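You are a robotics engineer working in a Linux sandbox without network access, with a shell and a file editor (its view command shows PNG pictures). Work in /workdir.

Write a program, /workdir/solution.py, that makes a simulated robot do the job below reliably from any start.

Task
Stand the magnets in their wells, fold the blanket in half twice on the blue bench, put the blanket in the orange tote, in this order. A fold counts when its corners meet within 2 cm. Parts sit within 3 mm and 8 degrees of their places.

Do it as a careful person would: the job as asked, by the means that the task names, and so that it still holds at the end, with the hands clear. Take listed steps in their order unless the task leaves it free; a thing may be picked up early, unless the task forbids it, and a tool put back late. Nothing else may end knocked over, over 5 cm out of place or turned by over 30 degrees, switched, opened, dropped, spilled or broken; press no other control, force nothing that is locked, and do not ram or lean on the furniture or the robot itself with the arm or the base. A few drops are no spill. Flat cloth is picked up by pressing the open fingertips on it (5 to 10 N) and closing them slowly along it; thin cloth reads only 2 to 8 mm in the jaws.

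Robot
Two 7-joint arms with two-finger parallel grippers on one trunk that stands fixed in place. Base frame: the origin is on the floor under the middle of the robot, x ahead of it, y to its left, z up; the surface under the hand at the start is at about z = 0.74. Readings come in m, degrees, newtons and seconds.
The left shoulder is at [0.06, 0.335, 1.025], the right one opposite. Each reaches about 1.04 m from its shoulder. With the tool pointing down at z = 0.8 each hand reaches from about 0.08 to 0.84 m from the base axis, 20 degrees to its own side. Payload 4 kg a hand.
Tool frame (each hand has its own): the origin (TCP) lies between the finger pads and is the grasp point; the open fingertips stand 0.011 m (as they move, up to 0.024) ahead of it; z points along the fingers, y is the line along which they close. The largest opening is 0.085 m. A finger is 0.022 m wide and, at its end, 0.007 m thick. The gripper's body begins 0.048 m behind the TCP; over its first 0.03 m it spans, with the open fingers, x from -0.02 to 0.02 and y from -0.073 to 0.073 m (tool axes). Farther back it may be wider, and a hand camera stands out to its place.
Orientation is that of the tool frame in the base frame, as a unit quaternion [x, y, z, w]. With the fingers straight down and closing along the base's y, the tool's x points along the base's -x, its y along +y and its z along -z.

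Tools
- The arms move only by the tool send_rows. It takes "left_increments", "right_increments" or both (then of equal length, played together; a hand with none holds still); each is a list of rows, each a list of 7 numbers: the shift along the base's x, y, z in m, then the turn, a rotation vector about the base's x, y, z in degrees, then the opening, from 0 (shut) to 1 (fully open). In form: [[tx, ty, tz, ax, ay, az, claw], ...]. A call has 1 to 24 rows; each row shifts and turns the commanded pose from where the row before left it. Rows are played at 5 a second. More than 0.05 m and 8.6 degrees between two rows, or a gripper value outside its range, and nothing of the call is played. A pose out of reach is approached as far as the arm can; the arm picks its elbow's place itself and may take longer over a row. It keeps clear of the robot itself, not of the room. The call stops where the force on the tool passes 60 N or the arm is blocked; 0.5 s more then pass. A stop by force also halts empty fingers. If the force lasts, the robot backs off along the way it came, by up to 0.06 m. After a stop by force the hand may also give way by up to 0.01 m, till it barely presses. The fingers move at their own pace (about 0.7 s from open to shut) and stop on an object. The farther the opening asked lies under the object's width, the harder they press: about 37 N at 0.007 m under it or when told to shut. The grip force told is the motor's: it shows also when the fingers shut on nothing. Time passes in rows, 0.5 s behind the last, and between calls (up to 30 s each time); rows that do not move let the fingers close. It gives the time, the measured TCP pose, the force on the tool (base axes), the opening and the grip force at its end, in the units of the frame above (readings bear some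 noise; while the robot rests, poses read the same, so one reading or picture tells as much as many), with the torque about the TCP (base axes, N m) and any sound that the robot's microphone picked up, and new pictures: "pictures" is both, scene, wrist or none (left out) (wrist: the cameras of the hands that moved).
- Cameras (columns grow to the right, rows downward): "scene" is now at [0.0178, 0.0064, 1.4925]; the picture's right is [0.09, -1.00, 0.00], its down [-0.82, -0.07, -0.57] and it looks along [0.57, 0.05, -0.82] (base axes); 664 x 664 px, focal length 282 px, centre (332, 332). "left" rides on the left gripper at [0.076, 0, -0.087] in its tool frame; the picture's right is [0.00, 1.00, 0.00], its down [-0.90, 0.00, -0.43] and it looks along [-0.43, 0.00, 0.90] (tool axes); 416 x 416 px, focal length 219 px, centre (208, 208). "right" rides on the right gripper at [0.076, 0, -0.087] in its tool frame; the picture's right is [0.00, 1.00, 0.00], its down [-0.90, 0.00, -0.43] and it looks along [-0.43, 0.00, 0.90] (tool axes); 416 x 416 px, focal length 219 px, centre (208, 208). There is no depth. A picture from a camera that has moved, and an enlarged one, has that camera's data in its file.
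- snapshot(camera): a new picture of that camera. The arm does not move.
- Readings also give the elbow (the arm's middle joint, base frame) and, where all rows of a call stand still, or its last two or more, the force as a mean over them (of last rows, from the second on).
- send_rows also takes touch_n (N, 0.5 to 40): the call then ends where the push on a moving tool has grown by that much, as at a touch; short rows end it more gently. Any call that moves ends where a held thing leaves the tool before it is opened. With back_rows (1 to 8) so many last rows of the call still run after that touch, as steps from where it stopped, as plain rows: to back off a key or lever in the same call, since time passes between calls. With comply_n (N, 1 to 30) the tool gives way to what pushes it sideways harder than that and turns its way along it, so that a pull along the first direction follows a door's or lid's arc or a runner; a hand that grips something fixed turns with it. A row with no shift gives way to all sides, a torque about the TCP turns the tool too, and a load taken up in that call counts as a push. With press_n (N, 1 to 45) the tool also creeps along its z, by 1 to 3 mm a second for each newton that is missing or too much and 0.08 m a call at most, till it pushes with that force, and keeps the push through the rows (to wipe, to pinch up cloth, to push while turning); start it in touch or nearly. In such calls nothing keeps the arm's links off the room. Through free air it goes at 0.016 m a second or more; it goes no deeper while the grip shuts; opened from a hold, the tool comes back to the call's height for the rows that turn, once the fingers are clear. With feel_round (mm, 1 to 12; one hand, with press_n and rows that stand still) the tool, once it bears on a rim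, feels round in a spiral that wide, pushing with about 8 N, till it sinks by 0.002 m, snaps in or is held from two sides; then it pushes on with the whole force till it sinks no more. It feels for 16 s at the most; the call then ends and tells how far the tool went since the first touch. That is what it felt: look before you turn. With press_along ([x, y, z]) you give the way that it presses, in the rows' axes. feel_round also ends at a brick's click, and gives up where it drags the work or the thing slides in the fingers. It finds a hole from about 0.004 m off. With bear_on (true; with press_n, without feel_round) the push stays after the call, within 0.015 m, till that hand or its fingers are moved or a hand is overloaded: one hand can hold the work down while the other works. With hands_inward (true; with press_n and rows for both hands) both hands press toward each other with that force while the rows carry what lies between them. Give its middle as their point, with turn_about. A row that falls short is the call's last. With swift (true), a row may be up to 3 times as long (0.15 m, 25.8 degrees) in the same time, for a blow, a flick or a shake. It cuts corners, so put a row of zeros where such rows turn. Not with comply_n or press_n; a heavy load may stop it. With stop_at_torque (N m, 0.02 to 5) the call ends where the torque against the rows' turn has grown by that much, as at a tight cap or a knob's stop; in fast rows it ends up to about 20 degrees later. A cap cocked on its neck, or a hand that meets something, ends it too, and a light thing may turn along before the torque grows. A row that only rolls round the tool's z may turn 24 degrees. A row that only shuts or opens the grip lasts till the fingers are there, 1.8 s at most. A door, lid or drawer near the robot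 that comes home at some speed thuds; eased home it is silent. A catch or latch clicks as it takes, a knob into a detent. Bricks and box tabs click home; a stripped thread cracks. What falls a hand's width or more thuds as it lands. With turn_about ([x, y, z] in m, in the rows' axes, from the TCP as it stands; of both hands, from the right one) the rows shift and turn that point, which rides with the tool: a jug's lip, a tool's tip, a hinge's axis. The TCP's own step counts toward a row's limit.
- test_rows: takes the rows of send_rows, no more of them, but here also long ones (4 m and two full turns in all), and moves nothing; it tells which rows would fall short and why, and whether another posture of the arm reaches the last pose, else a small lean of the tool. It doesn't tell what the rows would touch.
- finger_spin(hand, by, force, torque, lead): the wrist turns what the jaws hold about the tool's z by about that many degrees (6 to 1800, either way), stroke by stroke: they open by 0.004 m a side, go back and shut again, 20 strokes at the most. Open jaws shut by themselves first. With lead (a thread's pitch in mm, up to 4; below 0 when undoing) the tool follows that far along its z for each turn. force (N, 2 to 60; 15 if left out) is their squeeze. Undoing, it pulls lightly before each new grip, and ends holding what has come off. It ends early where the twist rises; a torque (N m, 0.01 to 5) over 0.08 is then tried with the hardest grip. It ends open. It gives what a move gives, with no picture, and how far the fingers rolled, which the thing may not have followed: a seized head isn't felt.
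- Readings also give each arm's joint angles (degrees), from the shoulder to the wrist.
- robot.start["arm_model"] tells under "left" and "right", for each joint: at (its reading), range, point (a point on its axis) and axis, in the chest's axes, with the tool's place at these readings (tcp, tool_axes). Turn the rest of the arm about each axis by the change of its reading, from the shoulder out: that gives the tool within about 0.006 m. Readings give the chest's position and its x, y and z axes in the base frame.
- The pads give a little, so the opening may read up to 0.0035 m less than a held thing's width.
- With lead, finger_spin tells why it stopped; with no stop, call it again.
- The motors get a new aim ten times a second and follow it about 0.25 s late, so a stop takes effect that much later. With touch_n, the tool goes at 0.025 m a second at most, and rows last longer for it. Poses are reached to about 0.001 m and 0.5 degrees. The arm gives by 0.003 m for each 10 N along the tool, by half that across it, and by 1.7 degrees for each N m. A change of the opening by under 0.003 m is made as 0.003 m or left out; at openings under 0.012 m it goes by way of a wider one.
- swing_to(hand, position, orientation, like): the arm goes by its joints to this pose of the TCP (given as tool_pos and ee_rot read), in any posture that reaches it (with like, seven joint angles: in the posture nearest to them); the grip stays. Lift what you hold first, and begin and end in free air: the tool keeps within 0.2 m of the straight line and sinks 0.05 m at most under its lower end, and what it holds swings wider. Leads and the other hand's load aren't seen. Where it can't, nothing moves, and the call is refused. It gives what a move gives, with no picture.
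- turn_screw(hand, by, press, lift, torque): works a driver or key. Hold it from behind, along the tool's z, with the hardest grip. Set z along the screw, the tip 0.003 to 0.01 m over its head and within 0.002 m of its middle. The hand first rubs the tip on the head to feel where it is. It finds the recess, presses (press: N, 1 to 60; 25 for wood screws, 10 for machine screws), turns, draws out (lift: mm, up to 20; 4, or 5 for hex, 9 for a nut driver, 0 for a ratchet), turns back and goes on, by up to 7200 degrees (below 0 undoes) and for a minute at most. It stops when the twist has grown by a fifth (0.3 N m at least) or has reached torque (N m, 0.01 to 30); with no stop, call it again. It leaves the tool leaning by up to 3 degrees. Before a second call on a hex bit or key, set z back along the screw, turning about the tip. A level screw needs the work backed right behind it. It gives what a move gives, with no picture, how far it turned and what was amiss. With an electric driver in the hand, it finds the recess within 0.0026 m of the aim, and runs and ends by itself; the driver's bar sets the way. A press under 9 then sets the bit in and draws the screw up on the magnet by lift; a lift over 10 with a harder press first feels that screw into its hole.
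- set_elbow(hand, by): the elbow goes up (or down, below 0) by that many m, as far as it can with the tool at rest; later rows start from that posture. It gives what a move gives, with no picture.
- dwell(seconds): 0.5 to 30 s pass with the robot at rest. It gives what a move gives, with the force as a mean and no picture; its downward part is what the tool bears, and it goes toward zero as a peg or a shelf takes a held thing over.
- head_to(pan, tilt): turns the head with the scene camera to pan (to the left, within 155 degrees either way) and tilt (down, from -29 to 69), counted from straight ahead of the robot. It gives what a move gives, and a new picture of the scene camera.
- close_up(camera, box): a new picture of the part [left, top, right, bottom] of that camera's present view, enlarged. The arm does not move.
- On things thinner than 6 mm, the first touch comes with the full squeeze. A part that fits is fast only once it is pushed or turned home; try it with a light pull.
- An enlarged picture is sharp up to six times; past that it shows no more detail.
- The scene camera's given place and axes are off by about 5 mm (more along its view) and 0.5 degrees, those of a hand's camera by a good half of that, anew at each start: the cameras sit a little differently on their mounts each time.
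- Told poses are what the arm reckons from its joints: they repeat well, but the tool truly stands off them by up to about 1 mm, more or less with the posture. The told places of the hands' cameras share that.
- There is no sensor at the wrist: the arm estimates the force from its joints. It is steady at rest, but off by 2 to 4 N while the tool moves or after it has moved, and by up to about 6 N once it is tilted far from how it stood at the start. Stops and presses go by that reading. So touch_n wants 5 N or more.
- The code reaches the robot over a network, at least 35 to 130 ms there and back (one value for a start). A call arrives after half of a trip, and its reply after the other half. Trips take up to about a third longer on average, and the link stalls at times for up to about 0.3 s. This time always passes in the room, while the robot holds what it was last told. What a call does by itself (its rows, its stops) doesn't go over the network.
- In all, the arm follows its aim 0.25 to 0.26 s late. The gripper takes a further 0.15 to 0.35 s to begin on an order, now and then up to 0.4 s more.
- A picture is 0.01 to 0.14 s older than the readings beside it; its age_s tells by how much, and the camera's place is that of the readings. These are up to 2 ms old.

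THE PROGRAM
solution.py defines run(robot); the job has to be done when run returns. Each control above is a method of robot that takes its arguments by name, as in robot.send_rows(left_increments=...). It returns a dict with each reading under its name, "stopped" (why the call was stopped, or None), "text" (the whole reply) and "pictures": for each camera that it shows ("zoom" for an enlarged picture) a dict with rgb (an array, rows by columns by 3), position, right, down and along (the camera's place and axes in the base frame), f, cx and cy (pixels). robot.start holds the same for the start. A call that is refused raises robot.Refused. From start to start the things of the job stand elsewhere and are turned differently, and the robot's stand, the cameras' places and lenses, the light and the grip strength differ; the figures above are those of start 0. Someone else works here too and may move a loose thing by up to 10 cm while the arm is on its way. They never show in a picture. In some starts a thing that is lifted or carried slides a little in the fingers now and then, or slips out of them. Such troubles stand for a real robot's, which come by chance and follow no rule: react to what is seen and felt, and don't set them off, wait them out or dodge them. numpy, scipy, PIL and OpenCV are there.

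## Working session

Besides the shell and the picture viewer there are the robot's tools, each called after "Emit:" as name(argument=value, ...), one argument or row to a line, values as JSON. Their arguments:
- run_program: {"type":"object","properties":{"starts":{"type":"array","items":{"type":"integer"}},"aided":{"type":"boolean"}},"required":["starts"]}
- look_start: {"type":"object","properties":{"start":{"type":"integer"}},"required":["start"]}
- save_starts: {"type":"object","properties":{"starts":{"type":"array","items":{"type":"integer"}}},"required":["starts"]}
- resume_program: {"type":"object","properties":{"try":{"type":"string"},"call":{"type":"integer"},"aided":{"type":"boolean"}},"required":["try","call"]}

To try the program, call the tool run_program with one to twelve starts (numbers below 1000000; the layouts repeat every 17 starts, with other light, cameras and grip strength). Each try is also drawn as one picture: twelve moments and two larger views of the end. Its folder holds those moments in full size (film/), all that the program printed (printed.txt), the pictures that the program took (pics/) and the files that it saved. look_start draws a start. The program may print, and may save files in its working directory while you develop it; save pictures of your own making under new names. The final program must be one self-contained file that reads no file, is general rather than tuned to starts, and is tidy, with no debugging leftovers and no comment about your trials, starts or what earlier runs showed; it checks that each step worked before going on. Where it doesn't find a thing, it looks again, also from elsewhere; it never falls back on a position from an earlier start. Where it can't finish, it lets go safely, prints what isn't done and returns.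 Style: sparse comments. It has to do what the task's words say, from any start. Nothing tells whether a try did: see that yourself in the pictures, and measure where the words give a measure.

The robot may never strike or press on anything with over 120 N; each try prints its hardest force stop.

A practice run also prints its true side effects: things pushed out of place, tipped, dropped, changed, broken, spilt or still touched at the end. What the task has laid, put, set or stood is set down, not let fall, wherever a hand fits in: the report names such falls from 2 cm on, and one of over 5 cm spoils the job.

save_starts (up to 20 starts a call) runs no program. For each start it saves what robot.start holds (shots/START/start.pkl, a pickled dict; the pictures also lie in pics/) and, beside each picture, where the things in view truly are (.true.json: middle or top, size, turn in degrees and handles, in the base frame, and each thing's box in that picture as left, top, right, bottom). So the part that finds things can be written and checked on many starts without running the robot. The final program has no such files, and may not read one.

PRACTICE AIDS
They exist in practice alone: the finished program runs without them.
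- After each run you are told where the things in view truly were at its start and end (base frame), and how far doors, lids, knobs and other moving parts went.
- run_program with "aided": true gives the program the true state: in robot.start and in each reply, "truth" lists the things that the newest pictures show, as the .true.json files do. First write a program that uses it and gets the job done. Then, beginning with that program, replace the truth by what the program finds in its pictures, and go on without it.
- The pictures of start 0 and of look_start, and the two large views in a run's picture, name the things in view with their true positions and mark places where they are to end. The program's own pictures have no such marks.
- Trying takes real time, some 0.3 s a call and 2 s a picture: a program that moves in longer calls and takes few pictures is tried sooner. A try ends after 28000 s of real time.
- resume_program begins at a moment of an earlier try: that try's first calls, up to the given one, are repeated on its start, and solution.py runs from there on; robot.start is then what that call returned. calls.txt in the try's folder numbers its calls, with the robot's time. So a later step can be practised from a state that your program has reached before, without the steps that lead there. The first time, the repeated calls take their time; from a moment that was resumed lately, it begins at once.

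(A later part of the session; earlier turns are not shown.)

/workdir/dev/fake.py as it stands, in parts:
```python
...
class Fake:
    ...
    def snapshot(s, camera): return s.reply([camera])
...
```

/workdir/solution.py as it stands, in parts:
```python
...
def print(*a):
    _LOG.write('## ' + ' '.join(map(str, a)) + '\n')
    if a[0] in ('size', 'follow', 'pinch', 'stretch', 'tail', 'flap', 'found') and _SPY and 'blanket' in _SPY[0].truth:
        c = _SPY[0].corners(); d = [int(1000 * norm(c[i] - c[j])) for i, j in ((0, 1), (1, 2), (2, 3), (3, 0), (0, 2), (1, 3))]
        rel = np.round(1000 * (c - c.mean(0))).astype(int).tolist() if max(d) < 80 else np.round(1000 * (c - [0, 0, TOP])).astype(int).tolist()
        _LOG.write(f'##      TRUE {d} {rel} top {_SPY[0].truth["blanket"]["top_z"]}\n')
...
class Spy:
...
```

```bash
cd /workdir && cat build.sh && cat dev/t30.py && cat dev/dbg.py && wc -l dev/core.py dev/room.py dev/magnets.py dev/cloth.py dev/main.py && cat dev/main.py
```

```text
#!/bin/sh
cat dev/core.py dev/room.py dev/magnets.py dev/cloth.py dev/main.py dev/dbg.py dev/resume.py ${1:-dev/t1.py} > solution.py && python3 -m py_compile solution.py

_run = run
_measure = Blanket.measure
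def _m(self, f, length, width, z=TOP + 0.002):
    self.whereabouts = f.box(length + 0.08, width + 0.08)
    _inspect = self.inspect
    def insp(points, z=TOP + 0.002):
        o = _inspect(points, z)
        if width < 0.2:
            for a in (-1, 1):
                self.arms.enlarge(o.view, Frame(f(a * length / 2), f.az).box(0.05, width + 0.04))
        return o
    self.inspect = insp
    try:
        return _measure(self, f, length, width, z)
    finally:
        del self.inspect
Blanket.measure = _m
def run(robot):
    robot = Spy(robot); robot.cap = KKK
    try:
        _run(robot)
    except Exception:
        print(_tb.format_exc())
        robot.cap = 1e9
        robot.snapshot(camera='scene')


import time as _time, traceback as _tb, builtins as _bi, json as _json
np.set_printoptions(precision=4, suppress=True, linewidth=220, legacy='1.25')
_LOG = open('log.txt', 'w', buffering=1)
def print(*a):
    _LOG.write('## ' + ' '.join(map(str, a)) + '\n')
    if a[0] in ('size', 'follow', 'pinch', 'stretch', 'tail', 'flap', 'found') and _SPY and 'blanket' in _SPY[0].truth:
        c = _SPY[0].corners(); d = [int(1000 * norm(c[i] - c[j])) for i, j in ((0, 1), (1, 2), (2, 3), (3, 0), (0, 2), (1, 3))]
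        rel = np.round(1000 * (c - c.mean(0))).astype(int).tolist() if max(d) < 80 else np.round(1000 * (c - [0, 0, TOP])).astype(int).tolist()
        _LOG.write(f'##      TRUE {d} {rel} top {_SPY[0].truth["blanket"]["top_z"]}\n')
_SPY = []

class Spy:
    def __init__(s, robot):
        _SPY.append(s); s.r = robot; s.start = robot.start; s.Refused = robot.Refused; s.n = 0; s.truth = {}; s.note(robot.start); s.t0 = _time.time(); s.last = None; s.cap = 1e9; s.t = 0
    def note(s, r):
        for t in r.get('truth') or []: s.truth[t['name']] = t
    def corners(s): return np.array(s.truth['blanket']['own_corners'])
    def __getattr__(s, name):
        def f(**k):
            if s.t > s.cap: raise TimeoutError('cap')
            r = getattr(s.r, name)(**k); s.n += 1; s.note(r); s.t = r.get('time') or s.t
            who = '<'.join(x.name for x in _tb.extract_stack()[::-1] if x.name not in ('f', 'call', 'play', 'glide', 'go', '<module>', 'run', '_run_code', '_run_module_as_main', '_run_module_code', 'run_path', '<listcomp>', '<dictcomp>'))
            who = '<'.join(who.split('<')[:5])
            line = f'[{s.n}] {name} {who} t={r.get("time")} real={_time.time()-s.t0:.0f} {"+".join(r.get("pictures") or {})}'
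            if 'time' in r:
                for h in HANDS:
                    if h + '_increments' in k or k.get('hand') == h:
                        tip = np.array(r[h + '_tool_pos']) + Rotation.from_quat(r[h + '_ee_rot']).apply([0, 0, TIP])
                        line += f' | {h[0]} {tip} F{r[h+"_ft_force"]} gap {r[h+"_finger_gap"]} g{r[h+"_grasp_force"]} q{np.round(r[h+"_joint angles"]).astype(int)}'
            _LOG.write(line + '\n')
            for l in r['text'].split('\n'):
                if not l.startswith(('left_', 'right_', 'time', 'chest', 'head pan', 'left joints', 'right joints', 'taken', 'stops so far')): _LOG.write('     > ' + l[:200] + '\n')
            if 'blanket' in s.truth and s.truth['blanket']['own_corners'] != s.last:
                s.last = s.truth['blanket']['own_corners']
                _LOG.write(f'     c {s.last} open {s.truth["blanket"]["lies_open"]} top {s.truth["blanket"]["top_z"]}\n')
            return r
        return f
   564 dev/core.py
   159 dev/room.py
   265 dev/magnets.py
   991 dev/cloth.py
    34 dev/main.py
  2013 total


# ---------------------------------------------------------------- the job

def clear_off(arms):
    """Opens both hands and takes them away from the work."""
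    for hand in HANDS:
        with contextlib.suppress(Setback):
            arms.rise(hand, z=TOP + 0.1)
    with contextlib.suppress(Setback):
        arms.reach({})


def run(robot):
    arms = Arms(robot)
    undone = 'the magnets, the folds and the blanket in the tote'
    try:
        for hand in HANDS:
            arms.swing(hand, arms.rest_pose(hand))
        for hand in HANDS:
            arms.look(hand)
        magnets = Magnets(arms, sight_tote(arms))
        magnets.stand()
        print('STAGE magnets', arms.now['time'])
        undone = 'the folds and the blanket in the tote'
        miss = Blanket(arms, survey_bench(arms, magnets.tote), magnets.bed()).fold_and_store()
        print('STAGE done', arms.now['time'])
        if miss > MEET:
            print(f'Not done: the folds; their corners lie {100 * miss:.1f} cm apart.')
        undone = 'the magnets'
        magnets.check()
    except Setback as setback:
        print(f'Not done: {undone}; {setback}.')
    clear_off(arms)
```

```bash
cd /workdir && cat > dev/t40.py <<'EOF'

_run = run
class Spy2(Spy):
    def __getattr__(s, name):
        g = Spy.__getattr__(s, name)
        def f(**k):
            if _time.time() - s.t0 > s.rcap: raise TimeoutError('real cap')
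            return g(**k)
        return f
def run(robot):
    robot = Spy2(robot); robot.cap = KKK; robot.rcap = 3000
    try:
        _run(robot)
    except Exception:
        print(_tb.format_exc())
        robot.cap = 1e9; robot.rcap = 1e9
        robot.snapshot(camera='scene')
EOF
cat var.sh; ./var.sh dev/t40.py 720 && tail -20 solution.py && cat dev/resume.py | head -30; sed -n 1,330p dev/cloth.py
```

```text
#!/bin/sh
sed "s/KKK/$2/" $1 > /tmp/var.py && ./build.sh /tmp/var.py; date
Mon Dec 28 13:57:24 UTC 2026
    arms.sv = view
    px = view.pixel(point); r = view.f * size / norm(point - view.place)
    robot.close_up(camera='scene', box=[int(px[0] - r), int(px[1] - r), int(px[0] + r), int(px[1] + r)])

_run = run
class Spy2(Spy):
    def __getattr__(s, name):
        g = Spy.__getattr__(s, name)
        def f(**k):
            if _time.time() - s.t0 > s.rcap: raise TimeoutError('real cap')
            return g(**k)
        return f
def run(robot):
    robot = Spy2(robot); robot.cap = 720; robot.rcap = 3000
    try:
        _run(robot)
    except Exception:
        print(_tb.format_exc())
        robot.cap = 1e9; robot.rcap = 1e9
        robot.snapshot(camera='scene')


def resumed(robot, centre=(0.52, -0.265), az=0.0, claw=1.0):
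    arms = Arms.__new__(Arms); arms.robot = robot; arms.now = robot.start; arms.claw = {h: claw for h in HANDS}; arms.gain = {}; arms.shift = {}
    tote = Tote.__new__(Tote); Frame.__init__(tote, np.array([*centre, TOP]), az); tote.length, tote.width, tote.end = 0.345, 0.228, -1
    bench = Bench.__new__(Bench); bench.tote = tote
    bench.cells = cells = grid(tote(0.1, 0.4), Bench.RADIUS, Bench.CELL)
    u, v = tote.local(cells)
    bench.space = np.minimum.reduce([u + 0.21, 0.42 - u, v + 0.21, 0.71 - v]); bench.clutter = np.maximum(0.71 - v, 0)
    bench.heap = tote(0.05, 0.42); bench.front = Frame(tote(-0.21, 0.3), az); bench.ahead = bench.front.ahead; bench.depth = 0.63
    spots = cells[::3, ::3].reshape(-1, 3)
    bench.spots = spots[(bench.room(spots) > 0.012) & (norm(spots - bench.heap) < 0.55)]
    bench.middle = bench.spots[bench.room(bench.spots).argmax()]
    arms.focus = bench.middle
    return arms, bench

mm = lambda x: np.round(1000 * np.array(x)).astype(int).tolist()
def state(robot, arms, name, g):
    c = robot.corners(); d = c - c.mean(0)
    print(name, mm(np.c_[d @ g.ahead, d @ g.left, d[:, 2]]), 'worst', mm(max(norm(p - q) for p in c for q in c)), 'mid', mm(c.mean(0)), [arms.gap(h) for h in HANDS], robot.truth['blanket']['top_z'], robot.truth['blanket']['lies_open'])

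def zoom(robot, arms, point, size=0.16):
    view = View(robot.snapshot(camera='scene')['pictures']['scene']) if not hasattr(arms, 'sv') else arms.sv
    arms.sv = view
    px = view.pixel(point); r = view.f * size / norm(point - view.place)
    robot.close_up(camera='scene', box=[int(px[0] - r), int(px[1] - r), int(px[0] + r), int(px[1] + r)])


# ---------------------------------------------------------------- the blanket: shapes

SHORT, LONG = 0.355, 0.475
SIZES = ((LONG, SHORT), (SHORT, LONG))
DIAGONAL, PACKET = math.hypot(SHORT, LONG), SHORT / 2 - 0.0035
JAWS, INSET = 0.058, 0.026
TWO_PLIES, FOUR_PLIES = 0.0014, 0.003
HEM, LET_GO = 0.03, 0.047
RIDGE = 0.02  # cloth in the fingers on each side of a gathered ridge
OVERHANG, DEPTH = 0.013, 0.023  # how a scooped corner lies in the fingers
SKEW = 0.7  # of the first crease: sets the upper ply aside by what it gains as the inner ply of the second fold
MEET = 0.02
STRICT, PATIENCE = 1500, 3000  # s, until a near miss will do, and until no new attempt is begun


def shortfall(opening):
    """How far the open fingertips stand behind the shut ones."""
    return 0.0134 * (opening / STROKE) ** 2.7


def trail(f, sign, length, taken):
    """Stations that draw a hanging piece out flat round a frame's origin; `taken` of its length is in the fingers."""
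    hang = length - taken
    path = ((-0.07, hang + 0.025), (0.07, hang - 0.055), (hang - 0.011, LET_GO + 0.02), (hang - 0.007, LET_GO))
    return [f.shifted(sign * (a - length / 2), up) for a, up in path]


def haul(edge, hang, last=0.015):
    """Stations that lower a hanging piece before the bench's edge and draw it up over that."""
    low = max(last, 0.03)
    return [edge.shifted(a, up) for a, up in ((-0.04, hang + 0.04), (-0.04, low + 0.01), (0.02, low), (hang + 0.03, last))]


def haul_flaps(edge):
    """The same for the two free corners that hang from the diagonal."""
    return [edge.shifted(a, up) for a, up in ((0.15, 0.33), (-0.06, 0.32), (-0.06, 0.11), (0.05, 0.1), (0.29, 0.09))]


def trail_tail(f, back=0.0):
    """Points on the way of a hand that trails the hanging blanket; its lowest end comes to lie farther back by `back`."""
    return [f(-0.12, 0, 0.62), f(0.13 - back / 2, 0, 0.43 - back / 2), f(0.38 - back / 2, 0, 0.27 - back / 2)]


def midline(corners):
    """The line that best mirrors each side's two corners onto each other, and the width across."""
    left, right = corners.mean(1)
    f = line(left, right)

    def misfit(x):
        g = Frame(f(x[0]), f.az + x[1])
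        return [e for a, b in corners for e in ((a + b - 2 * g.origin) @ g.ahead, (a - b) @ g.left)]

    shift, turn = optimize.least_squares(misfit, [0, 0], x_scale=[0.001, 0.2], gtol=1e-14).x
    return Frame(f(shift), f.az + turn), norm(left - right)


def crossing(f, g):
    """Where the crosswise axes of two frames meet."""
    return f(0, g.local(f.origin)[0] / -(f.left @ g.ahead))


def ply_tips(view, corner, ways):
    """The corners of the top ply and of those that stand out most, along the two edges that run from a packet's corner.

    A fine shade runs along each ply's edge; the top ply is the patch that none of these cuts off from the middle.
    """
    cell = 0.0005
    ticks = np.arange(-0.03, 0.1, cell)
    cells = corner + ticks[:, None, None] * ways[0] + ticks[:, None] * ways[1]
    cloth = ndimage.binary_opening(view.sample(view.cloth(), cells) > 0.5, np.ones((5, 5)))
    if cloth.mean() < 0.2:
        raise Setback('a corner of the blanket is not where it should be')
    cloth = filled(rings(cloth)[0], cloth)
    light = view.sample(np.log(view.r + view.g), cells)
    light = np.where(cloth, light, light[tuple(ndimage.distance_transform_edt(~ndimage.binary_erosion(
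        cloth, iterations=3, border_value=1), return_distances=False, return_indices=True))])
    light -= ndimage.gaussian_filter(light, 5)
    top = ndimage.binary_erosion(cloth, np.ones((7, 7)))
    for order in np.eye(2, dtype=int):
        slope = abs(ndimage.gaussian_filter(light, 5 - 4 * order, order))
        top &= slope < max(6.5 * np.median(slope[cloth]), 0.0025)
    patches = [filled(ring, top) for ring in rings(ndimage.binary_erosion(top, np.ones((13, 13))))[:4]]
    top = max(patches, key=lambda patch: patch[-110:, -110:].sum(), default=top)
    top = ndimage.binary_dilation(top, np.ones((19, 19)))
    if not top.any():
        raise Setback('the blanket does not lie smoothly')
    return ticks[[min(rings(mask)[0], key=lambda p: p @ toward)[::-1]
                  for mask, toward in ((top, (1, 1)), (cloth, (1, 0.3)), (cloth, (0.3, 1)))]]


class Outline:
    """The blanket as one picture shows it, laid onto the bench top."""
    CELL = 0.0015

    def __init__(self, view, bench, centre, radius=0.45, z=TOP + 0.002):
        cells = grid(at(centre, z), radius, self.CELL)
        warm, green = view.sample((view.r - view.b) / (view.r + view.b), cells), view.sample(view.g / view.r, cells, 1)
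        sure = ndimage.binary_opening(view.sample(view.yellow(), cells) > 0.5, iterations=2)
        cloth = (warm > 0.06) & (green > 0.73) & ndimage.binary_dilation(sure, iterations=5) & (bench.read(bench.space, cells) > -0.03)
        ring = next(iter(rings(ndimage.binary_opening(cloth, np.ones((3, 3))))), None)
        if ring is None or cv2.contourArea(ring) * self.CELL ** 2 < 0.001:
            raise Setback('the blanket is not in view')
        self.view = view
        inside = filled(ring, cloth)
        self.inside = at(cells[inside], TOP)
        shading = view.sample(ndimage.gaussian_gradient_magnitude(np.log(view.r + view.g), 0.8), cells)
        inner = ndimage.binary_erosion(inside, iterations=6)
        self.relief = (np.clip(shading / np.median(shading[inside]) - 2, 0, 4) * inner)[inside]
        self.rim = at(cells[ring[:, 1], ring[:, 0]], TOP)
        backdrop = ndimage.binary_dilation((warm < -0.04) | (green < 0.67), np.ones((3, 3)), 4)
        self.clear = self.rim[backdrop[ring[:, 1], ring[:, 0]]]
        self.centre = self.inside.mean(0)

    def lobe(self, point, radius=0.04):
        """The share of a disc round a rim point that is cloth, and the way into the cloth."""
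        near = self.inside[norm(self.inside - point) < radius]
        return len(near) * self.CELL ** 2 / (math.pi * radius ** 2), unit(near.mean(0) - point)

    def corner(self, toward):
        """The corner that stands out most that way, and the ways along its two edges if it lies flat and square."""
        index = (self.rim @ toward).argmax()
        tip = self.rim[index]
        ring = np.roll(self.rim, -index, 0)
        a, b = line(ring[30], ring[4]), line(ring[-30], ring[-4])
        if abs(a.left @ b.left) < 0.35 and self.view.shows(tip) and norm(crossing(a, b) - tip) < 0.008:
            return crossing(a, b), [a.left, b.left]
        return tip, []

    def roughness(self, a, b):
        """How uneven the cloth looks along a stretch of its rim."""
        ahead, left = line(a, b).local(self.inside)
        near = (abs(ahead) < 0.06) & (abs(left) < norm(a - b) / 2)
        return self.relief[near].mean() if near.any() else 4.0

    def edge(self, f, offsets, reach=0.04):
        """The straight edge near a frame's crosswise axis between two offsets, and how far the rim strays from it."""
        ahead, left = f.local(self.clear)
        near = (abs(ahead) < reach) & (left > min(offsets)) & (left < max(offsets))
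        if near.sum() * self.CELL < 0.03:
            raise Setback('an edge of the blanket is not where it should be')
        fit = optimize.least_squares(lambda x: x[0] + x[1] * left[near] - ahead[near], [np.median(ahead[near]), 0],
                                     x_scale=[0.001, 0.01], loss='soft_l1', f_scale=0.001, gtol=1e-14)
        return Frame(f(fit.x[0]), f.az - math.degrees(fit.x[1])), np.percentile(abs(fit.fun), 90)

    def hems(self):
        """The straight stretches of rim that may be whole edges: a blemish, the ends, and the blanket's size from there."""
        ends = cv2.approxPolyDP(self.rim[:, :2].astype(np.float32), 0.012, True)[:, 0]
        ends = np.c_[ends, np.full(len(ends), TOP)]
        for (a, b), (length, width) in itertools.product(zip(ends, np.roll(ends, 1, 0)), SIZES):
            if line(a, b).local(self.centre)[0] < 0:
                a, b = b, a
            f, lack = line(a, b), width - norm(a - b)
            if -0.025 < lack < 0.11 and length - 0.14 < f.local(self.rim)[0].max() < length + 0.06:
                try:
                    a, b = (self.edge(Frame(p, f.az), (0.01 * s, 0.08 * s), 0.015)[0].origin for p, s in ((a, -1), (b, 1)))
                except Setback:
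                    continue
                rough = max(self.roughness(a, a - 0.08 * f.left), self.roughness(b, b + 0.08 * f.left))
                blunt = max(abs(self.lobe(p)[0] - 0.25) for p in (a, b))
                f, half = line(a, b), norm(a - b) / 2
                ahead, left = f.local(self.inside)
                inner = left[abs(ahead - HEM - 0.022) < 0.004]
                side_tuck = lack > 0.02 and np.ptp(left[ahead > length / 2]) < width - 0.02
                print('hem', width, round(lack, 3), round(rough, 2), round(blunt, 3), side_tuck, float(f.az), f.origin)
                if blunt < 0.3 and len(inner) and np.ptp(inner) > 0.2:
                    lefts = np.array([min(half, inner.max() + 0.01), max(-half, inner.min() - 0.01)])
                    yield (max(lack, 0) / 0.025 + rough / 0.3 + blunt / 0.05 + 3.5 * (width > length) + 5 * side_tuck,
                           f(0, lefts[:, None]), length, width)

    def corners(self, az):
        """Where the four edges meet, by side (left, right) and end (ahead, behind), and how ragged the edges are."""
        centre, _, turn = cv2.minAreaRect(self.rim[:, :2].astype(np.float32))
        edges = []
        for quarter in (0, 180, 90, -90):
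            f = Frame(np.r_[centre, TOP], az + wrap(4 * (turn - az)) / 4 + quarter)
            ahead, left = f.local(self.rim)
            edges.append(self.edge(f.shifted(ahead.max()), 0.75 * np.array([left.min(), left.max()])))
        frames, strays = zip(*edges)
        return np.array([[crossing(side, end) for end in frames[:2]] for side in frames[2:]]), np.array(strays)


# ---------------------------------------------------------------- the blanket: where to work

def on_edge(q, by=0.011):
    """A leaning pose, moved so that the low edges of the fingertips come toward where their middles were."""
    return moved(q, by * np.sign(q[..., 4:5]) * at(axes(q)[0], 0))


def dangling(hand, p):
    return easiest(hand, p, tilt=45, tilts=(-20, 40 + 90 * min(p[..., 2].max() - TOP, 0.55)))


class Flap:
    """The half that the second fold turns over; the frame stands at its side edge's far end and faces along that.

    The holder lifts the far end, where the plies are joined, so that the scooper gets a finger under both.
    """

    def __init__(self, f, scooper, length=LONG / 2):
        self.f, self.length = f, length
        self.scooper, self.holder, self.sense = scooper, OTHER[scooper], -SIDE[scooper]
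        self.inward = self.sense * f.left

    def __call__(self, ahead, inward, up=0.0):
        return self.f(ahead, self.sense * inward, up)

    def pose(self, ahead, inward, up, tilt, bank):
        return pose(self(ahead, inward, up), self.f.az, tilt, self.sense * bank)

    def grip(self, hand, ahead, inward):
        """The pose for gathering a ridge along the side edge, and its cost."""
        q, cost = easiest(hand, self(ahead, inward), self.f.az, 0, (-25, 35))
        return on_edge(q, 0.007), cost + (q[..., 4] / 30) ** 2

    def scoop(self, ahead, inward, up, tilt, roll, opening):
        """The scooper's pose with the tip of its lower finger at a place."""
        q = rolled(self.pose(ahead, inward, up, tilt, -50), roll * self.sense)
        _, y, z = axes(q)
        return moved(q, shortfall(opening) * z - self.sense * opening / 2 * y)

    def options(self, inwards, ups, slack, lean=40, banks=45):
        """The holder's and the scooper's choices with the side edge at some distance inward."""
        return {self.holder: choices(self.holder, self(-0.008 - slack, inwards[0], ups[0]), self.f.az, 0, (-30, 40), roll=banks),
                self.scooper: choices(self.scooper, self(OVERHANG - self.length, inwards[1], ups[1]), self.f.az, 10,
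                                      (0, lean), roll=banks)}

    def carrying(self, drag):
        """The way that lifts the side edge, drags the whole piece outward, and takes the edge half across."""
        for inward, up in ((0.045 - drag / 6, 0.06), (0.08 - drag / 2, 0.1), (0.095 - drag, 0.12)):
            yield self.options((inward + 0.03, inward), (up, up), 0.01)
        for inward, ups in ((0.155, (0.1, 0.1)), (0.185, (0.1, 0.1)), (0.215, (0.095, 0.1))):
            yield self.options((inward - drag, inward - drag), ups, 0.012)

    def landing(self):
        """The way on which the side edge comes down, a sheet's width inward, slanting so that it does not slide."""
        yield self.options((SHORT - 0.125, SHORT - 0.069 - DEPTH), (0.08, 0.085), 0.012)
        yield self.options((SHORT - 0.09, SHORT - 0.032 - DEPTH), (0.047, 0.05), 0.008, 20, 30)
        for back, up in ((0.008, 0.022), (0.006, 0.012)):
            yield self.options((SHORT - 0.063, SHORT - back - DEPTH), (0.024, up), 0.002, 10, 15)

    def shifted(self, drag):
        return Flap(Frame(self(0, -drag), self.f.az), self.scooper, self.length)


class Layout:
    """Chooses places and hand poses that both arms reach with ease."""

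    def __init__(self, bench):
        self.bench = bench
        self.tails = {h: self.plan_tail(h) for h in HANDS}
        self.flaps = self.plan_flaps()
        self.picker, self.rough = self.plan_long_lay()
        self.scooper = HANDS[int((bench.tote.origin - bench.middle) @ bench.front.left < 0)]

    def frames(self, footprint, turns, count=400):
        """Frames in which the points (ahead, left, margin) lie on free bench."""
        spots = self.bench.spots
        every = Frame(np.repeat(spots, len(turns), 0), np.tile(turns, len(spots)))
        lack = np.max([margin - self.bench.room(every(a, s)) for a, s, margin in footprint], 0)
        fitting = np.flatnonzero(lack <= max(np.sort(lack)[10], 0))
        near = norm(every.origin[fitting, :2]) < norm(every.origin[fitting, :2]).min() + 0.2
        return every[np.random.default_rng(0).permutation(fitting[near])[:count]]

    def plan_tail(self, holder):
        """Where one hand trails the lowest end over the bench for the other."""
        taker = OTHER[holder]
        turns = self.bench.front.az + SIDE[holder] * np.arange(30, 151, 15)
        f = self.frames([(-0.12, 0, 0.09), (0.1, 0, 0.11), (0.3, 0, 0.08)], turns)
        track = [dangling(holder, p) for p in trail_tail(f)]
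        cost = sum(c + self.hazard({holder: q, taker: resting(taker, self.bench.middle)}) for q, c in track)
        for a in (0, 0.17):
            q, c = choices(taker, f(a), f.az, 10, (-20, 40))
            cost += (c + self.hazard({taker: q, holder: track[-1][0][:, None]})).min(-1)
        return f[cost.argmin()]

    def plan_flaps(self):
        """Where at the bench's edge the blanket is drawn up when it hangs from its diagonal."""
        edge = self.bench.edge(0.23)
        cramped = sum(np.maximum(0.06 - self.bench.read(self.bench.clutter, edge(0.29, s * 0.27)), 0) for s in (-1, 1))
        return edge[(self.effort(self.abreast(haul_flaps(edge), DIAGONAL - 0.07)) + 60 * cramped).argmin()]

    def sheets(self, length, width):
        """Frames that face away from the robot, with room for the flat blanket."""
        turns = self.bench.front.az + np.arange(-120, 121, 7.5)
        turns = turns[abs(wrap(turns - heading(self.bench.middle) / 2)) < 70]
        return self.frames([(a * length / 2, s * width / 2, 0.02) for s in (1, 0, -1) for a in (1.1, 0.3, -0.3, -1)], turns, 250)

    def plan_long_lay(self):
        """The hand that takes a flap, and where to lay the blanket so that the short edge on its side is within reach."""
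        f = self.sheets(SHORT, LONG)
        laying = self.effort(self.abreast(trail(f, -1, SHORT, 0.04), LONG - 0.06, 60))
        plans = []
        for h in HANDS:
            side = Frame(f(0, SIDE[h] * (LONG / 2 - HEM)), f.az)
            cost = laying + 2 * np.minimum(*(self.astride(side.turned(turn), SHORT)[1] for turn in (90, -90)))
            plans.append((cost.min(), h, f[cost.argmin()]))
        print('rough', [(round(float(c), 1), h, float(f.az)) for c, h, f in plans])
        return min(plans, key=lambda plan: plan[0])[1:]

    def lays(self, length, width, taken):
        """The ways to draw the blanket out by an edge: forth or back, the stations, where it comes to lie, and a cost."""
        front, f = self.bench.edge(width / 2 + 0.02), self.sheets(length, width)
        ways = [(sign, trail(f, sign, length, taken), f, 2) for sign in (1, -1)]
        ways.append((1, haul(front, length - taken, LET_GO), front.shifted(0.03 + length / 2), 0))
        for sign, stations, f, bias in ways:
            folding = np.min([self.astride(f.turned(turn), SHORT)[1] for turn in ((0,) if length > width else (90, -90))], 0)
            yield sign, stations, f, bias + 2 * folding + self.bench.crowding(f.box(length, width))

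    def plan_short_lay(self, span):
        """The stations and the place for the blanket when it hangs from a short edge."""
        plans = []
        for _, stations, f, cost in self.lays(LONG, SHORT, 0.04):
            cost = cost + self.effort(self.abreast(stations, span, 60))
            best = cost.argmin()
            plans.append((cost[best], [g[best] for g in stations], f[best]))
        print('short', [round(float(plan[0]), 1) for plan in plans])
        return min(plans, key=lambda plan: plan[0])[1:]

    def plan_spread(self, ends, length, width):
        """For drawing the blanket out by a hem: the cost, the grips, the stations, and where it comes to lie."""
        hem, span = line(*ends).shifted(HEM), norm(ends[0] - ends[1])
        plans = []
        starts = [(hem.turned(90 + 90 * sign), sign) for sign in (1, -1)]
        starts = [(start, sign, *self.astride(start, span)) for start, sign in starts]
        for sign, stations, f, cost in self.lays(length, width, HEM + RIDGE):
            for start, leading, grips, pinching in starts:
                if pinching <= max(min(s[-1] for s in starts), 10):
                    total = cost + 2 * pinching + 6 * (leading != sign) + self.effort(self.track(start, grips, stations))
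```

```bash
cd /workdir && sed -n 330,991p dev/cloth.py | head -340
```

```text
                    total = cost + 2 * pinching + 6 * (leading != sign) + self.effort(self.track(start, grips, stations))
                    best = total.argmin()
                    plans.append((total[best], grips, [g[best] for g in stations], f[best].box(length + 0.06, width + 0.06)))
        print('spreading', [round(float(plan[0]), 1) for plan in plans])
        return min(plans, key=lambda plan: plan[0])

    def hazard(self, poses):
        """A cost for hands that come near each other or the things on the bench."""
        low = sum(np.maximum(0.01 - self.bench.headroom(balls(h, poses[h])[..., 1:8, :], RADII[1:8]), 0) for h in HANDS)
        gap = clearance(poses)
        return (np.maximum(0.06 - gap, 0) / 0.04) ** 2 + (np.maximum(0.015 - gap, 0) / 0.004) ** 2 + (low / 0.01) ** 2

    def pair(self, options):
        """The best of both hands' choices taken together, and its cost."""
        (a, left), (b, right) = (options[h] for h in HANDS)
        cost = left[..., :, None] + right[..., None, :] + self.hazard({'left': a[..., :, None, :], 'right': b[..., None, :, :]})
        cost = cost.reshape(left.shape[:-1] + (-1,))
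        i, j = np.divmod(cost.argmin(-1), right.shape[-1])
        return {'left': pick(a, i), 'right': pick(b, j)}, cost.min(-1)

    def effort(self, track):
        """A quick estimate of a track's cost."""
        return sum(sum(c.min(-1) for _, c in options.values())
                   + np.minimum(self.hazard({h: pick(q, c.argmin(-1)) for h, (q, c) in options.items()}), 1)
                   for options in track)

    def astride(self, f, width):
        """The best poses for pinching the two ends of a crease, and their cost."""
        turns, leans = np.repeat([-90, 90], 7), np.tile(np.arange(-20, 41, 10), 2)
        q = {h: pose(f(0, SIDE[h] * (width / 2 - INSET))[..., None, :], f.az[..., None] + turns, leans) for h in HANDS}
        return self.pair({h: (q[h], strain(h, q[h]) + ((leans - 5) / 60) ** 2) for h in HANDS})

    def abreast(self, stations, width, turn=30):
        """Both hands' choices at each station, side by side and turned toward each other."""
        for g in stations:
            up = g.origin[..., 2].max() - TOP
            yield {h: choices(h, g(0, SIDE[h] * width / 2), g.az - SIDE[h] * turn, 100 * up - 15, (-40, 55 + 90 * up), 45)
                   for h in HANDS}

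    def track(self, start, grips, stations):
        """Both hands' choices on the way that lifts a pinched line and takes it through the stations."""
        width = norm(grips['left'][:3] - grips['right'][:3])
        first = stations[0]
        lift = [Frame(at(start.origin + s * (first.origin - start.origin), TOP + r * (first.origin[..., 2] - TOP + 0.02)),
                      start.az + s * wrap(first.az - start.az)) for s, r in ((0.05, 0.5), (0.2, 1), (0.6, 1))]
        for g in lift + stations:
            up = g.origin[..., 2].max() - TOP
            options = {h: choices(h, g(0, SIDE[h] * width / 2), q[3] + g.az - start.az, q[4], (-20, 40 + 100 * up),
                                  roll=45 if up < 0.035 else 60) for h, q in grips.items()}
            yield {h: (q, cost + ((q[..., 4] - grips[h][4]) / 50) ** 2) for h, (q, cost) in options.items()}

    def plan_drag(self, flap):
        """How far to drag the piece toward the tote before the flap is turned over, and the cost."""
        drags = np.arange(0, 0.31, 0.025)
        costs = [drag + sum(c.min(-1) for options in (*list(flap.carrying(drag))[2::3], *flap.shifted(drag).landing())
                            for _, c in options.values())
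                 + (np.maximum(0.06 - self.bench.room(flap(-LONG / 4, SHORT / 2 - drag)), 0) / 0.02) ** 2 for drag in drags]
        return drags[np.argmin(costs, 0)], np.min(costs, 0)

    def plan_half(self, start):
        """The stations that draw the first fold up over the bench's edge, and where the piece comes to lie."""
        edge, plans = self.bench.edge(SHORT / 2 + 0.02), []
        for margin in np.arange(0.03, 0.2, 0.03):
            stations, f = haul(edge, LONG / 2 - RIDGE + margin - 0.03), edge.shifted(margin + LONG / 4)
            flap = Flap(Frame(f(LONG / 4, SIDE[self.scooper] * SHORT / 2), f.az), self.scooper)
            parts = (self.effort(self.track(start, self.astride(start, SHORT)[0], stations)), norm(edge.origin - start.origin), 3 * margin,
                     self.bench.crowding(f.box(LONG / 2, SHORT)), 2 * flap.grip(flap.holder, -0.009, 0.035)[1], self.plan_drag(flap)[1],
                     (np.maximum(0.15 - self.bench.tote.outside(flap(-0.17, 0)), 0) / 0.01) ** 2,
                     sum(2 * strain(self.scooper, flap.scoop(a, 0, 0.015, 10, 10, 0.04)) for a in (-0.1, -0.22)))
            cost = sum(parts)
            best = cost.argmin()
            plans.append((cost[best], [g[best] for g in stations], f[best], [round(float(np.broadcast_to(p, cost.shape)[best]), 1) for p in parts]))
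        print('half', min(plans, key=lambda plan: plan[0])[3])
        return min(plans, key=lambda plan: plan[0])[1:3]


# ---------------------------------------------------------------- the blanket: handling

class Blanket:
    def __init__(self, arms, bench, bed):
        self.arms, self.bench, self.layout = arms, bench, Layout(bench)
        self.bed = bed
        self.drawn, self.free_corner = np.zeros(3), None
        self.expect(bench.heap)

    def place(self):
        """The middle of the tote's large compartment."""
        return self.bench.tote.shifted(self.bed, FLOOR)

    def expect(self, centre, size=0.4):
        """Notes where to look for the blanket next."""
        self.whereabouts = Frame(at(centre, TOP), self.bench.front.az).box(size, size)

    def late(self):
        return self.arms.now['time'] > PATIENCE

    def check_hold(self, *hands):
        if not all(self.arms.holds(h) for h in hands or HANDS):
            raise Setback('the blanket slipped out')

    def stroke(self, hands, first, last, drift, force):
        """Presses the fingertips on the cloth and changes their opening; the hands go by drift meanwhile."""
        arms, count = self.arms, round(abs(first - last) / 0.006)
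        widths = np.linspace(first, last, count + 1)
        shifts = drift / count - 0.6 * np.diff(shortfall(widths))[:, None] * UP
        press = dict(press_n=force, press_along=[0, 0, -1])
        for _ in range(3):
            arms.play({h: [[0] * 6 + [first / STROKE]] * 4 for h in hands}, **press)
            if all(arms.now[h + '_ft_force'][2] > force - 3 for h in hands):
                break
        arms.play({h: np.c_[shifts, np.zeros((count, 3)), widths[1:] / STROKE] for h in hands}, **press)
        arms.claw.update(dict.fromkeys(hands, last / STROKE))
        print('pinch', [(arms.gap(h), arms.now[h + '_ft_force'][2]) for h in hands])

    def gather(self, poses, wide, narrow=0.012, drift=np.zeros(3)):
        """Sets the open fingertips on the cloth and draws them together along it."""
        self.arms.claw.update(dict.fromkeys(poses, wide / STROKE))
        self.arms.glide({h: [moved(q, (up + 0.00018 * abs(q[4])) * UP) for up in (0.04, 0.006 - shortfall(wide))]
                         for h, q in poses.items()})
        self.stroke(poses, wide, narrow, drift, 8)

    def lift(self, *hands):
        """Shuts the fingers and, if they pinch enough, lifts that off the bench; tells whether it came along."""
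        arms = self.arms
        arms.claw.update(dict.fromkeys(hands, 0))
        self.drawn = np.zeros(3)
        for rows in ([[0, 0, 0.002, 0, 0, 0, 0]] + [[0] * 7] * 4, [[0, 0, 0.012, 0, 0, 0, 0]] * 2):
            arms.play({h: rows for h in hands})
            print('lifted', [(self.arms.gap(h), self.arms.now[h + '_grasp_force']) for h in hands])
            if any(arms.gap(h) < TWO_PLIES + 0.0007 * (arms.now[h + '_grasp_force'] < 10) for h in hands):
                return False
        return True

    def pinch(self, hand, q, opening):
        self.gather({hand: q}, opening)
        return self.lift(hand)

    def beside(self, hand, q, cost):
        """The best of a hand's choices, with the other hand where it is."""
        cost = cost + self.layout.hazard({hand: q, OTHER[hand]: self.arms.pose(OTHER[hand])})
        return q.reshape(-1, 6)[cost.argmin()]

    def carry(self, station, width, turn=30):
        """Lifts both hands a little and brings them side by side."""
        goals = self.layout.pair(next(self.layout.abreast([station], width, turn)))[0]
        self.arms.glide({h: [in_reach(h, moved(self.arms.pose(h), 0.08 * UP)), goals[h]] for h in HANDS})
        self.check_hold()

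    def follow(self, track):
        """Lets the hanging piece come to rest, and lays it down through the last three stations, skipping any out of reach."""
        arms, track = self.arms, [self.layout.pair(options)[0] for options in track]
        for part, step, rest in ((track[:-3], 0.04, 3), (track[-3:], 0.028, 0)):
            while part:
                with contextlib.suppress(Setback):
                    arms.glide({h: [p[h] for p in part] for h in HANDS}, step=step, rest=rest)
                print('follow', [self.arms.gap(h) for h in HANDS])
                self.check_hold()
                part = part[1 + np.argmin([sum(norm(arms.tip(h) - p[h][:3]) for h in HANDS) for p in part]):]
        if any(arms.tip(h)[2] > track[-1][h][2] + 0.03 for h in HANDS):
            raise Setback('could not lay the blanket down')

    def sweep_off(self, hands, ahead, opening=0.026, rise=0.0):
        """Opens the fingers and brushes the gathered cloth down ahead of them."""
        arms = self.arms
        arms.grip(hands, opening)
        steps = ((0.006 + rise) * UP + ahead / 3, (0.008 + rise) * UP + ahead, 0.08 * UP + ahead)
        with contextlib.suppress(Setback):
            arms.glide({h: [in_reach(h, moved(arms.pose(h), d)) for d in steps] for h in hands}, step=0.02, close=True,
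                       openings=dict.fromkeys(hands, max(opening, 0.026)))

    def span(self):
        return norm(self.arms.tip('left') - self.arms.tip('right'))

    def stretch(self, most):
        """Draws the hands apart until the cloth is taut; gives the span."""
        arms = self.arms
        along = unit(arms.tip('left') - arms.tip('right'))
        for _ in range(3):
            more = max(most - self.span(), 0.004) / 2 * along
            reply = arms.glide({h: [moved(arms.pose(h), SIDE[h] * more)] for h in HANDS}, step=0.01, ease=False, touch_n=7)
            if not reply['stopped'] or np.subtract(reply['right_ft_force'], reply['left_ft_force']) @ along > 4:
                break
        print('stretch', self.span())
        self.check_hold()
        return self.span()

    def let_go(self):
        self.arms.grip(HANDS, 0.078)
        self.arms.rise(*HANDS, z=TOP + 0.1)

    def put_down(self):
        """Sets whatever is held aloft down on the free bench, and opens the hands."""
        arms, f = self.arms, self.layout.flaps.shifted(0.25)
        holders = [h for h in HANDS if arms.holds(h)]
        if any(arms.tip(h)[2] > TOP + 0.1 for h in holders):
            self.expect(f.origin, 0.5)
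            with contextlib.suppress(Setback):
                if len(holders) == 2:
                    for up in (0.4, 0.06):
                        self.carry(f.shifted(0, up), min(self.span(), 0.3))
                else:
                    hand, = holders
                    arms.withdraw(OTHER[hand])
                    arms.travel(hand, *(in_reach(hand, dangling(hand, at(p, TOP + 0.55))[0]) for p in (arms.tip(hand), f.origin)))
                    arms.go(hand, dangling(hand, f(0, 0, 0.06))[0])
        self.let_go()

    # From the heap to the flat sheet

    def take_any(self, outline, extra):
        """Pinches the heap at its most pointed end, or the upper plies of a folded piece near its free corners."""
        rim, folded = outline.rim[::8], self.free_corner is not None
        lobes = [outline.lobe(p) for p in rim]
        spots = rim + (0.06 if folded else 0.03 + 1.5 * extra) * np.array([inward for _, inward in lobes])
        hand = nearer(outline.centre)
        q, cost = easiest(hand, spots, swing=30)
        cost += 3 * np.array([share for share, _ in lobes]) - 2 * norm(rim - outline.centre)
        cost += (self.bench.read(self.bench.space, q) < 0.04) + 3 * (abs(self.bench.tote.outside(q)) < 0.05)
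        if folded:
            cost += 10 * apart(rim, self.free_corner)
        q = moved(q[cost.argmin()], FLOOR * (self.bench.tote.outside(outline.centre) < 0) * UP)
        self.arms.reach({hand: in_reach(hand, moved(q, 0.12 * UP))})
        if not self.pinch(hand, q, (0.034 if folded else JAWS) + extra):
            raise Setback('could not pick up the blanket')
        self.free_corner = None
        return hand

    def peek(self, hand, f, length, width):
        """The outline in a part of the bench, as the free hand sees it."""
        self.arms.claw[hand] = 1.0
        self.arms.rise(hand, z=TOP + 0.1)
        view = self.arms.view_from(hand, self.beside(hand, *sightings(hand, f.box(length, width))))
        return Outline(view, self.bench, f.origin, 0.3)

    def end_grip(self, hand, point, az, swing):
        """A pose with the low edges of the fingertips astride a point, facing along a line either way."""
        return on_edge(self.beside(hand, *choices(hand, np.tile(point, (2, 1)), az + np.array([0, 180]), 10, (-20, 40), swing)))

    def take_tail(self, holder):
        """Lets the blanket hang, trails its lowest end over the bench, and pinches that with the other hand."""
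        arms, taker, f = self.arms, OTHER[holder], self.layout.tails[holder]
        back, extra, trailed = 0, 0, False
        for _ in range(4):
            if not trailed:
                arms.withdraw(taker)
                top, *rest = (dangling(holder, p)[0] for p in trail_tail(f, back))
                arms.travel(holder, in_reach(holder, dangling(holder, at(arms.tip(holder), top[2]))[0]), top, rest=3)
                self.expect(f(0.1), 0.5)
                self.check_hold(holder)
                arms.go(holder, *rest, step=0.035)
            self.check_hold(holder)
            try:
                outline = self.peek(taker, f.shifted(0.08), 0.36, 0.22)
            except Setback:
                back, trailed = min(back + 0.15, 0.24), False
                continue
            tip, edges = outline.corner(-f.ahead)
            inward = unit(sum(edges)) if edges else outline.lobe(tip)[1]
            q = min((self.end_grip(taker, tip + (0.031 + extra) * inward, heading(inward), swing) for swing in (30, 75)),
                    key=lambda q: strain(taker, q) > 2)
            print('tail', f.local(tip), heading(inward) - f.az, bool(edges), strain(taker, q), q[3:])
            trailed = strain(taker, q) < 2
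            if not trailed:
                back = np.clip(back + f.local(tip)[0] - 0.08, 0, 0.24)
            elif self.pinch(taker, q, 0.044 + extra):
                return
            else:
                extra += 0.008
        raise Setback('could not pinch the trailing end')

    def holds_diagonal(self):
        self.carry(self.layout.flaps.shifted(0.22, 0.22), min(self.span(), 0.42))
        return self.stretch(DIAGONAL) > DIAGONAL - 0.105

    def take_flap(self):
        """Lays the two free corners on the bench and changes one hand over to one; tells whether that worked."""
        arms, f, picker = self.arms, self.layout.flaps, self.layout.picker
        self.follow(self.layout.abreast(haul_flaps(f), self.span() - 0.02))
        self.expect(f(0.2), 0.5)
        arms.grip([picker], STROKE)
        kept = at(arms.tip(OTHER[picker]), TOP)
        for extra in (0, 0.004, 0.008):
            outline = self.peek(picker, Frame(f(0.12, SIDE[picker] * 0.04), f.az), 0.26, 0.36)
            corners = [outline.corner(way(f.az + 180 - SIDE[picker] * turn)) for turn in (30, 15, 45, 0, -25)]
            print('flap', [(np.round(f.local(tip), 3), bool(edges), round(apart(tip, kept), 3)) for tip, edges in corners])
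            corners = [(tip, edges) for tip, edges in corners if edges and f.local(tip)[0] < 0.2]
            if not corners:
                break
            tip, edges = max(corners, key=lambda corner: apart(corner[0], kept))
            across, along = sorted(edges, key=lambda edge: edge @ (kept - tip))
            q = self.end_grip(picker, tip + (HEM + extra) * across + (INSET + extra) * along, heading(along), 15)
            if strain(picker, q) < 3 and self.pinch(picker, q, 0.044 + extra):
                return True
        return False

    def shed_flap(self):
        """Lifts the new corner steeply over the old one, so that the other flap slides off the edge between them."""
        high = self.layout.picker
        low = OTHER[high]
        foot, length = self.arms.tip(low), self.span() + 0.02
        out = unit(at(self.arms.tip(high) - foot, 0))
        goals = self.layout.pair({low: choices(low, foot, heading(out), 35, (0, 50), 90),
                                  high: choices(high, foot + length * (0.35 * out + 0.94 * UP), None, 40, (0, 70), 45)})[0]
        with contextlib.suppress(Setback):
            self.arms.glide({low: [self.arms.pose(low), goals[low]], high: [moved(self.arms.pose(high), 0.06 * UP), goals[high]]}, rest=2)
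        print('follow', [self.arms.gap(h) for h in HANDS])

    def holds_edge(self):
        self.shed_flap()
        self.carry(self.layout.rough.shifted(0, 0.4), min(self.span(), SHORT - 0.11), 60)
        return SHORT - 0.115 < self.stretch(LONG - 0.025) < LONG - 0.032

    def lay_down(self, stations, whereabouts):
        """Lets go of the edge that was drawn through some stations."""
        self.drawn = unit(at(stations[-1].origin - stations[0].origin, 0))
        self.whereabouts = whereabouts
        self.let_go()

    def lay_by_edge(self):
        span, f = self.span() - 0.012, self.layout.rough
        if span > SHORT - 0.03:
            middle = Frame(f(0, SIDE[self.layout.picker] * (LONG - 0.1 - span) / 2), f.az)
            stations, size = trail(middle, -1, SHORT, 0.04), (SHORT, LONG)
        else:
            (stations, f), size = self.layout.plan_short_lay(span), (LONG, SHORT)
        self.follow(self.layout.abreast(stations, span, 60))
        self.lay_down(stations, f.box(*np.add(size, 0.06)))

    def lay_roughly(self, holder):
        """Goes hand over hand by the lowest end to two opposite corners, then to an edge, and lays the blanket down."""
        for _ in range(10):
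            if self.late():
                break
            try:
                self.take_tail(holder)
                holder = OTHER[holder]
                if self.holds_diagonal():
                    holder = self.layout.picker
                    if self.take_flap() and self.holds_edge():
                        return self.lay_by_edge()
```

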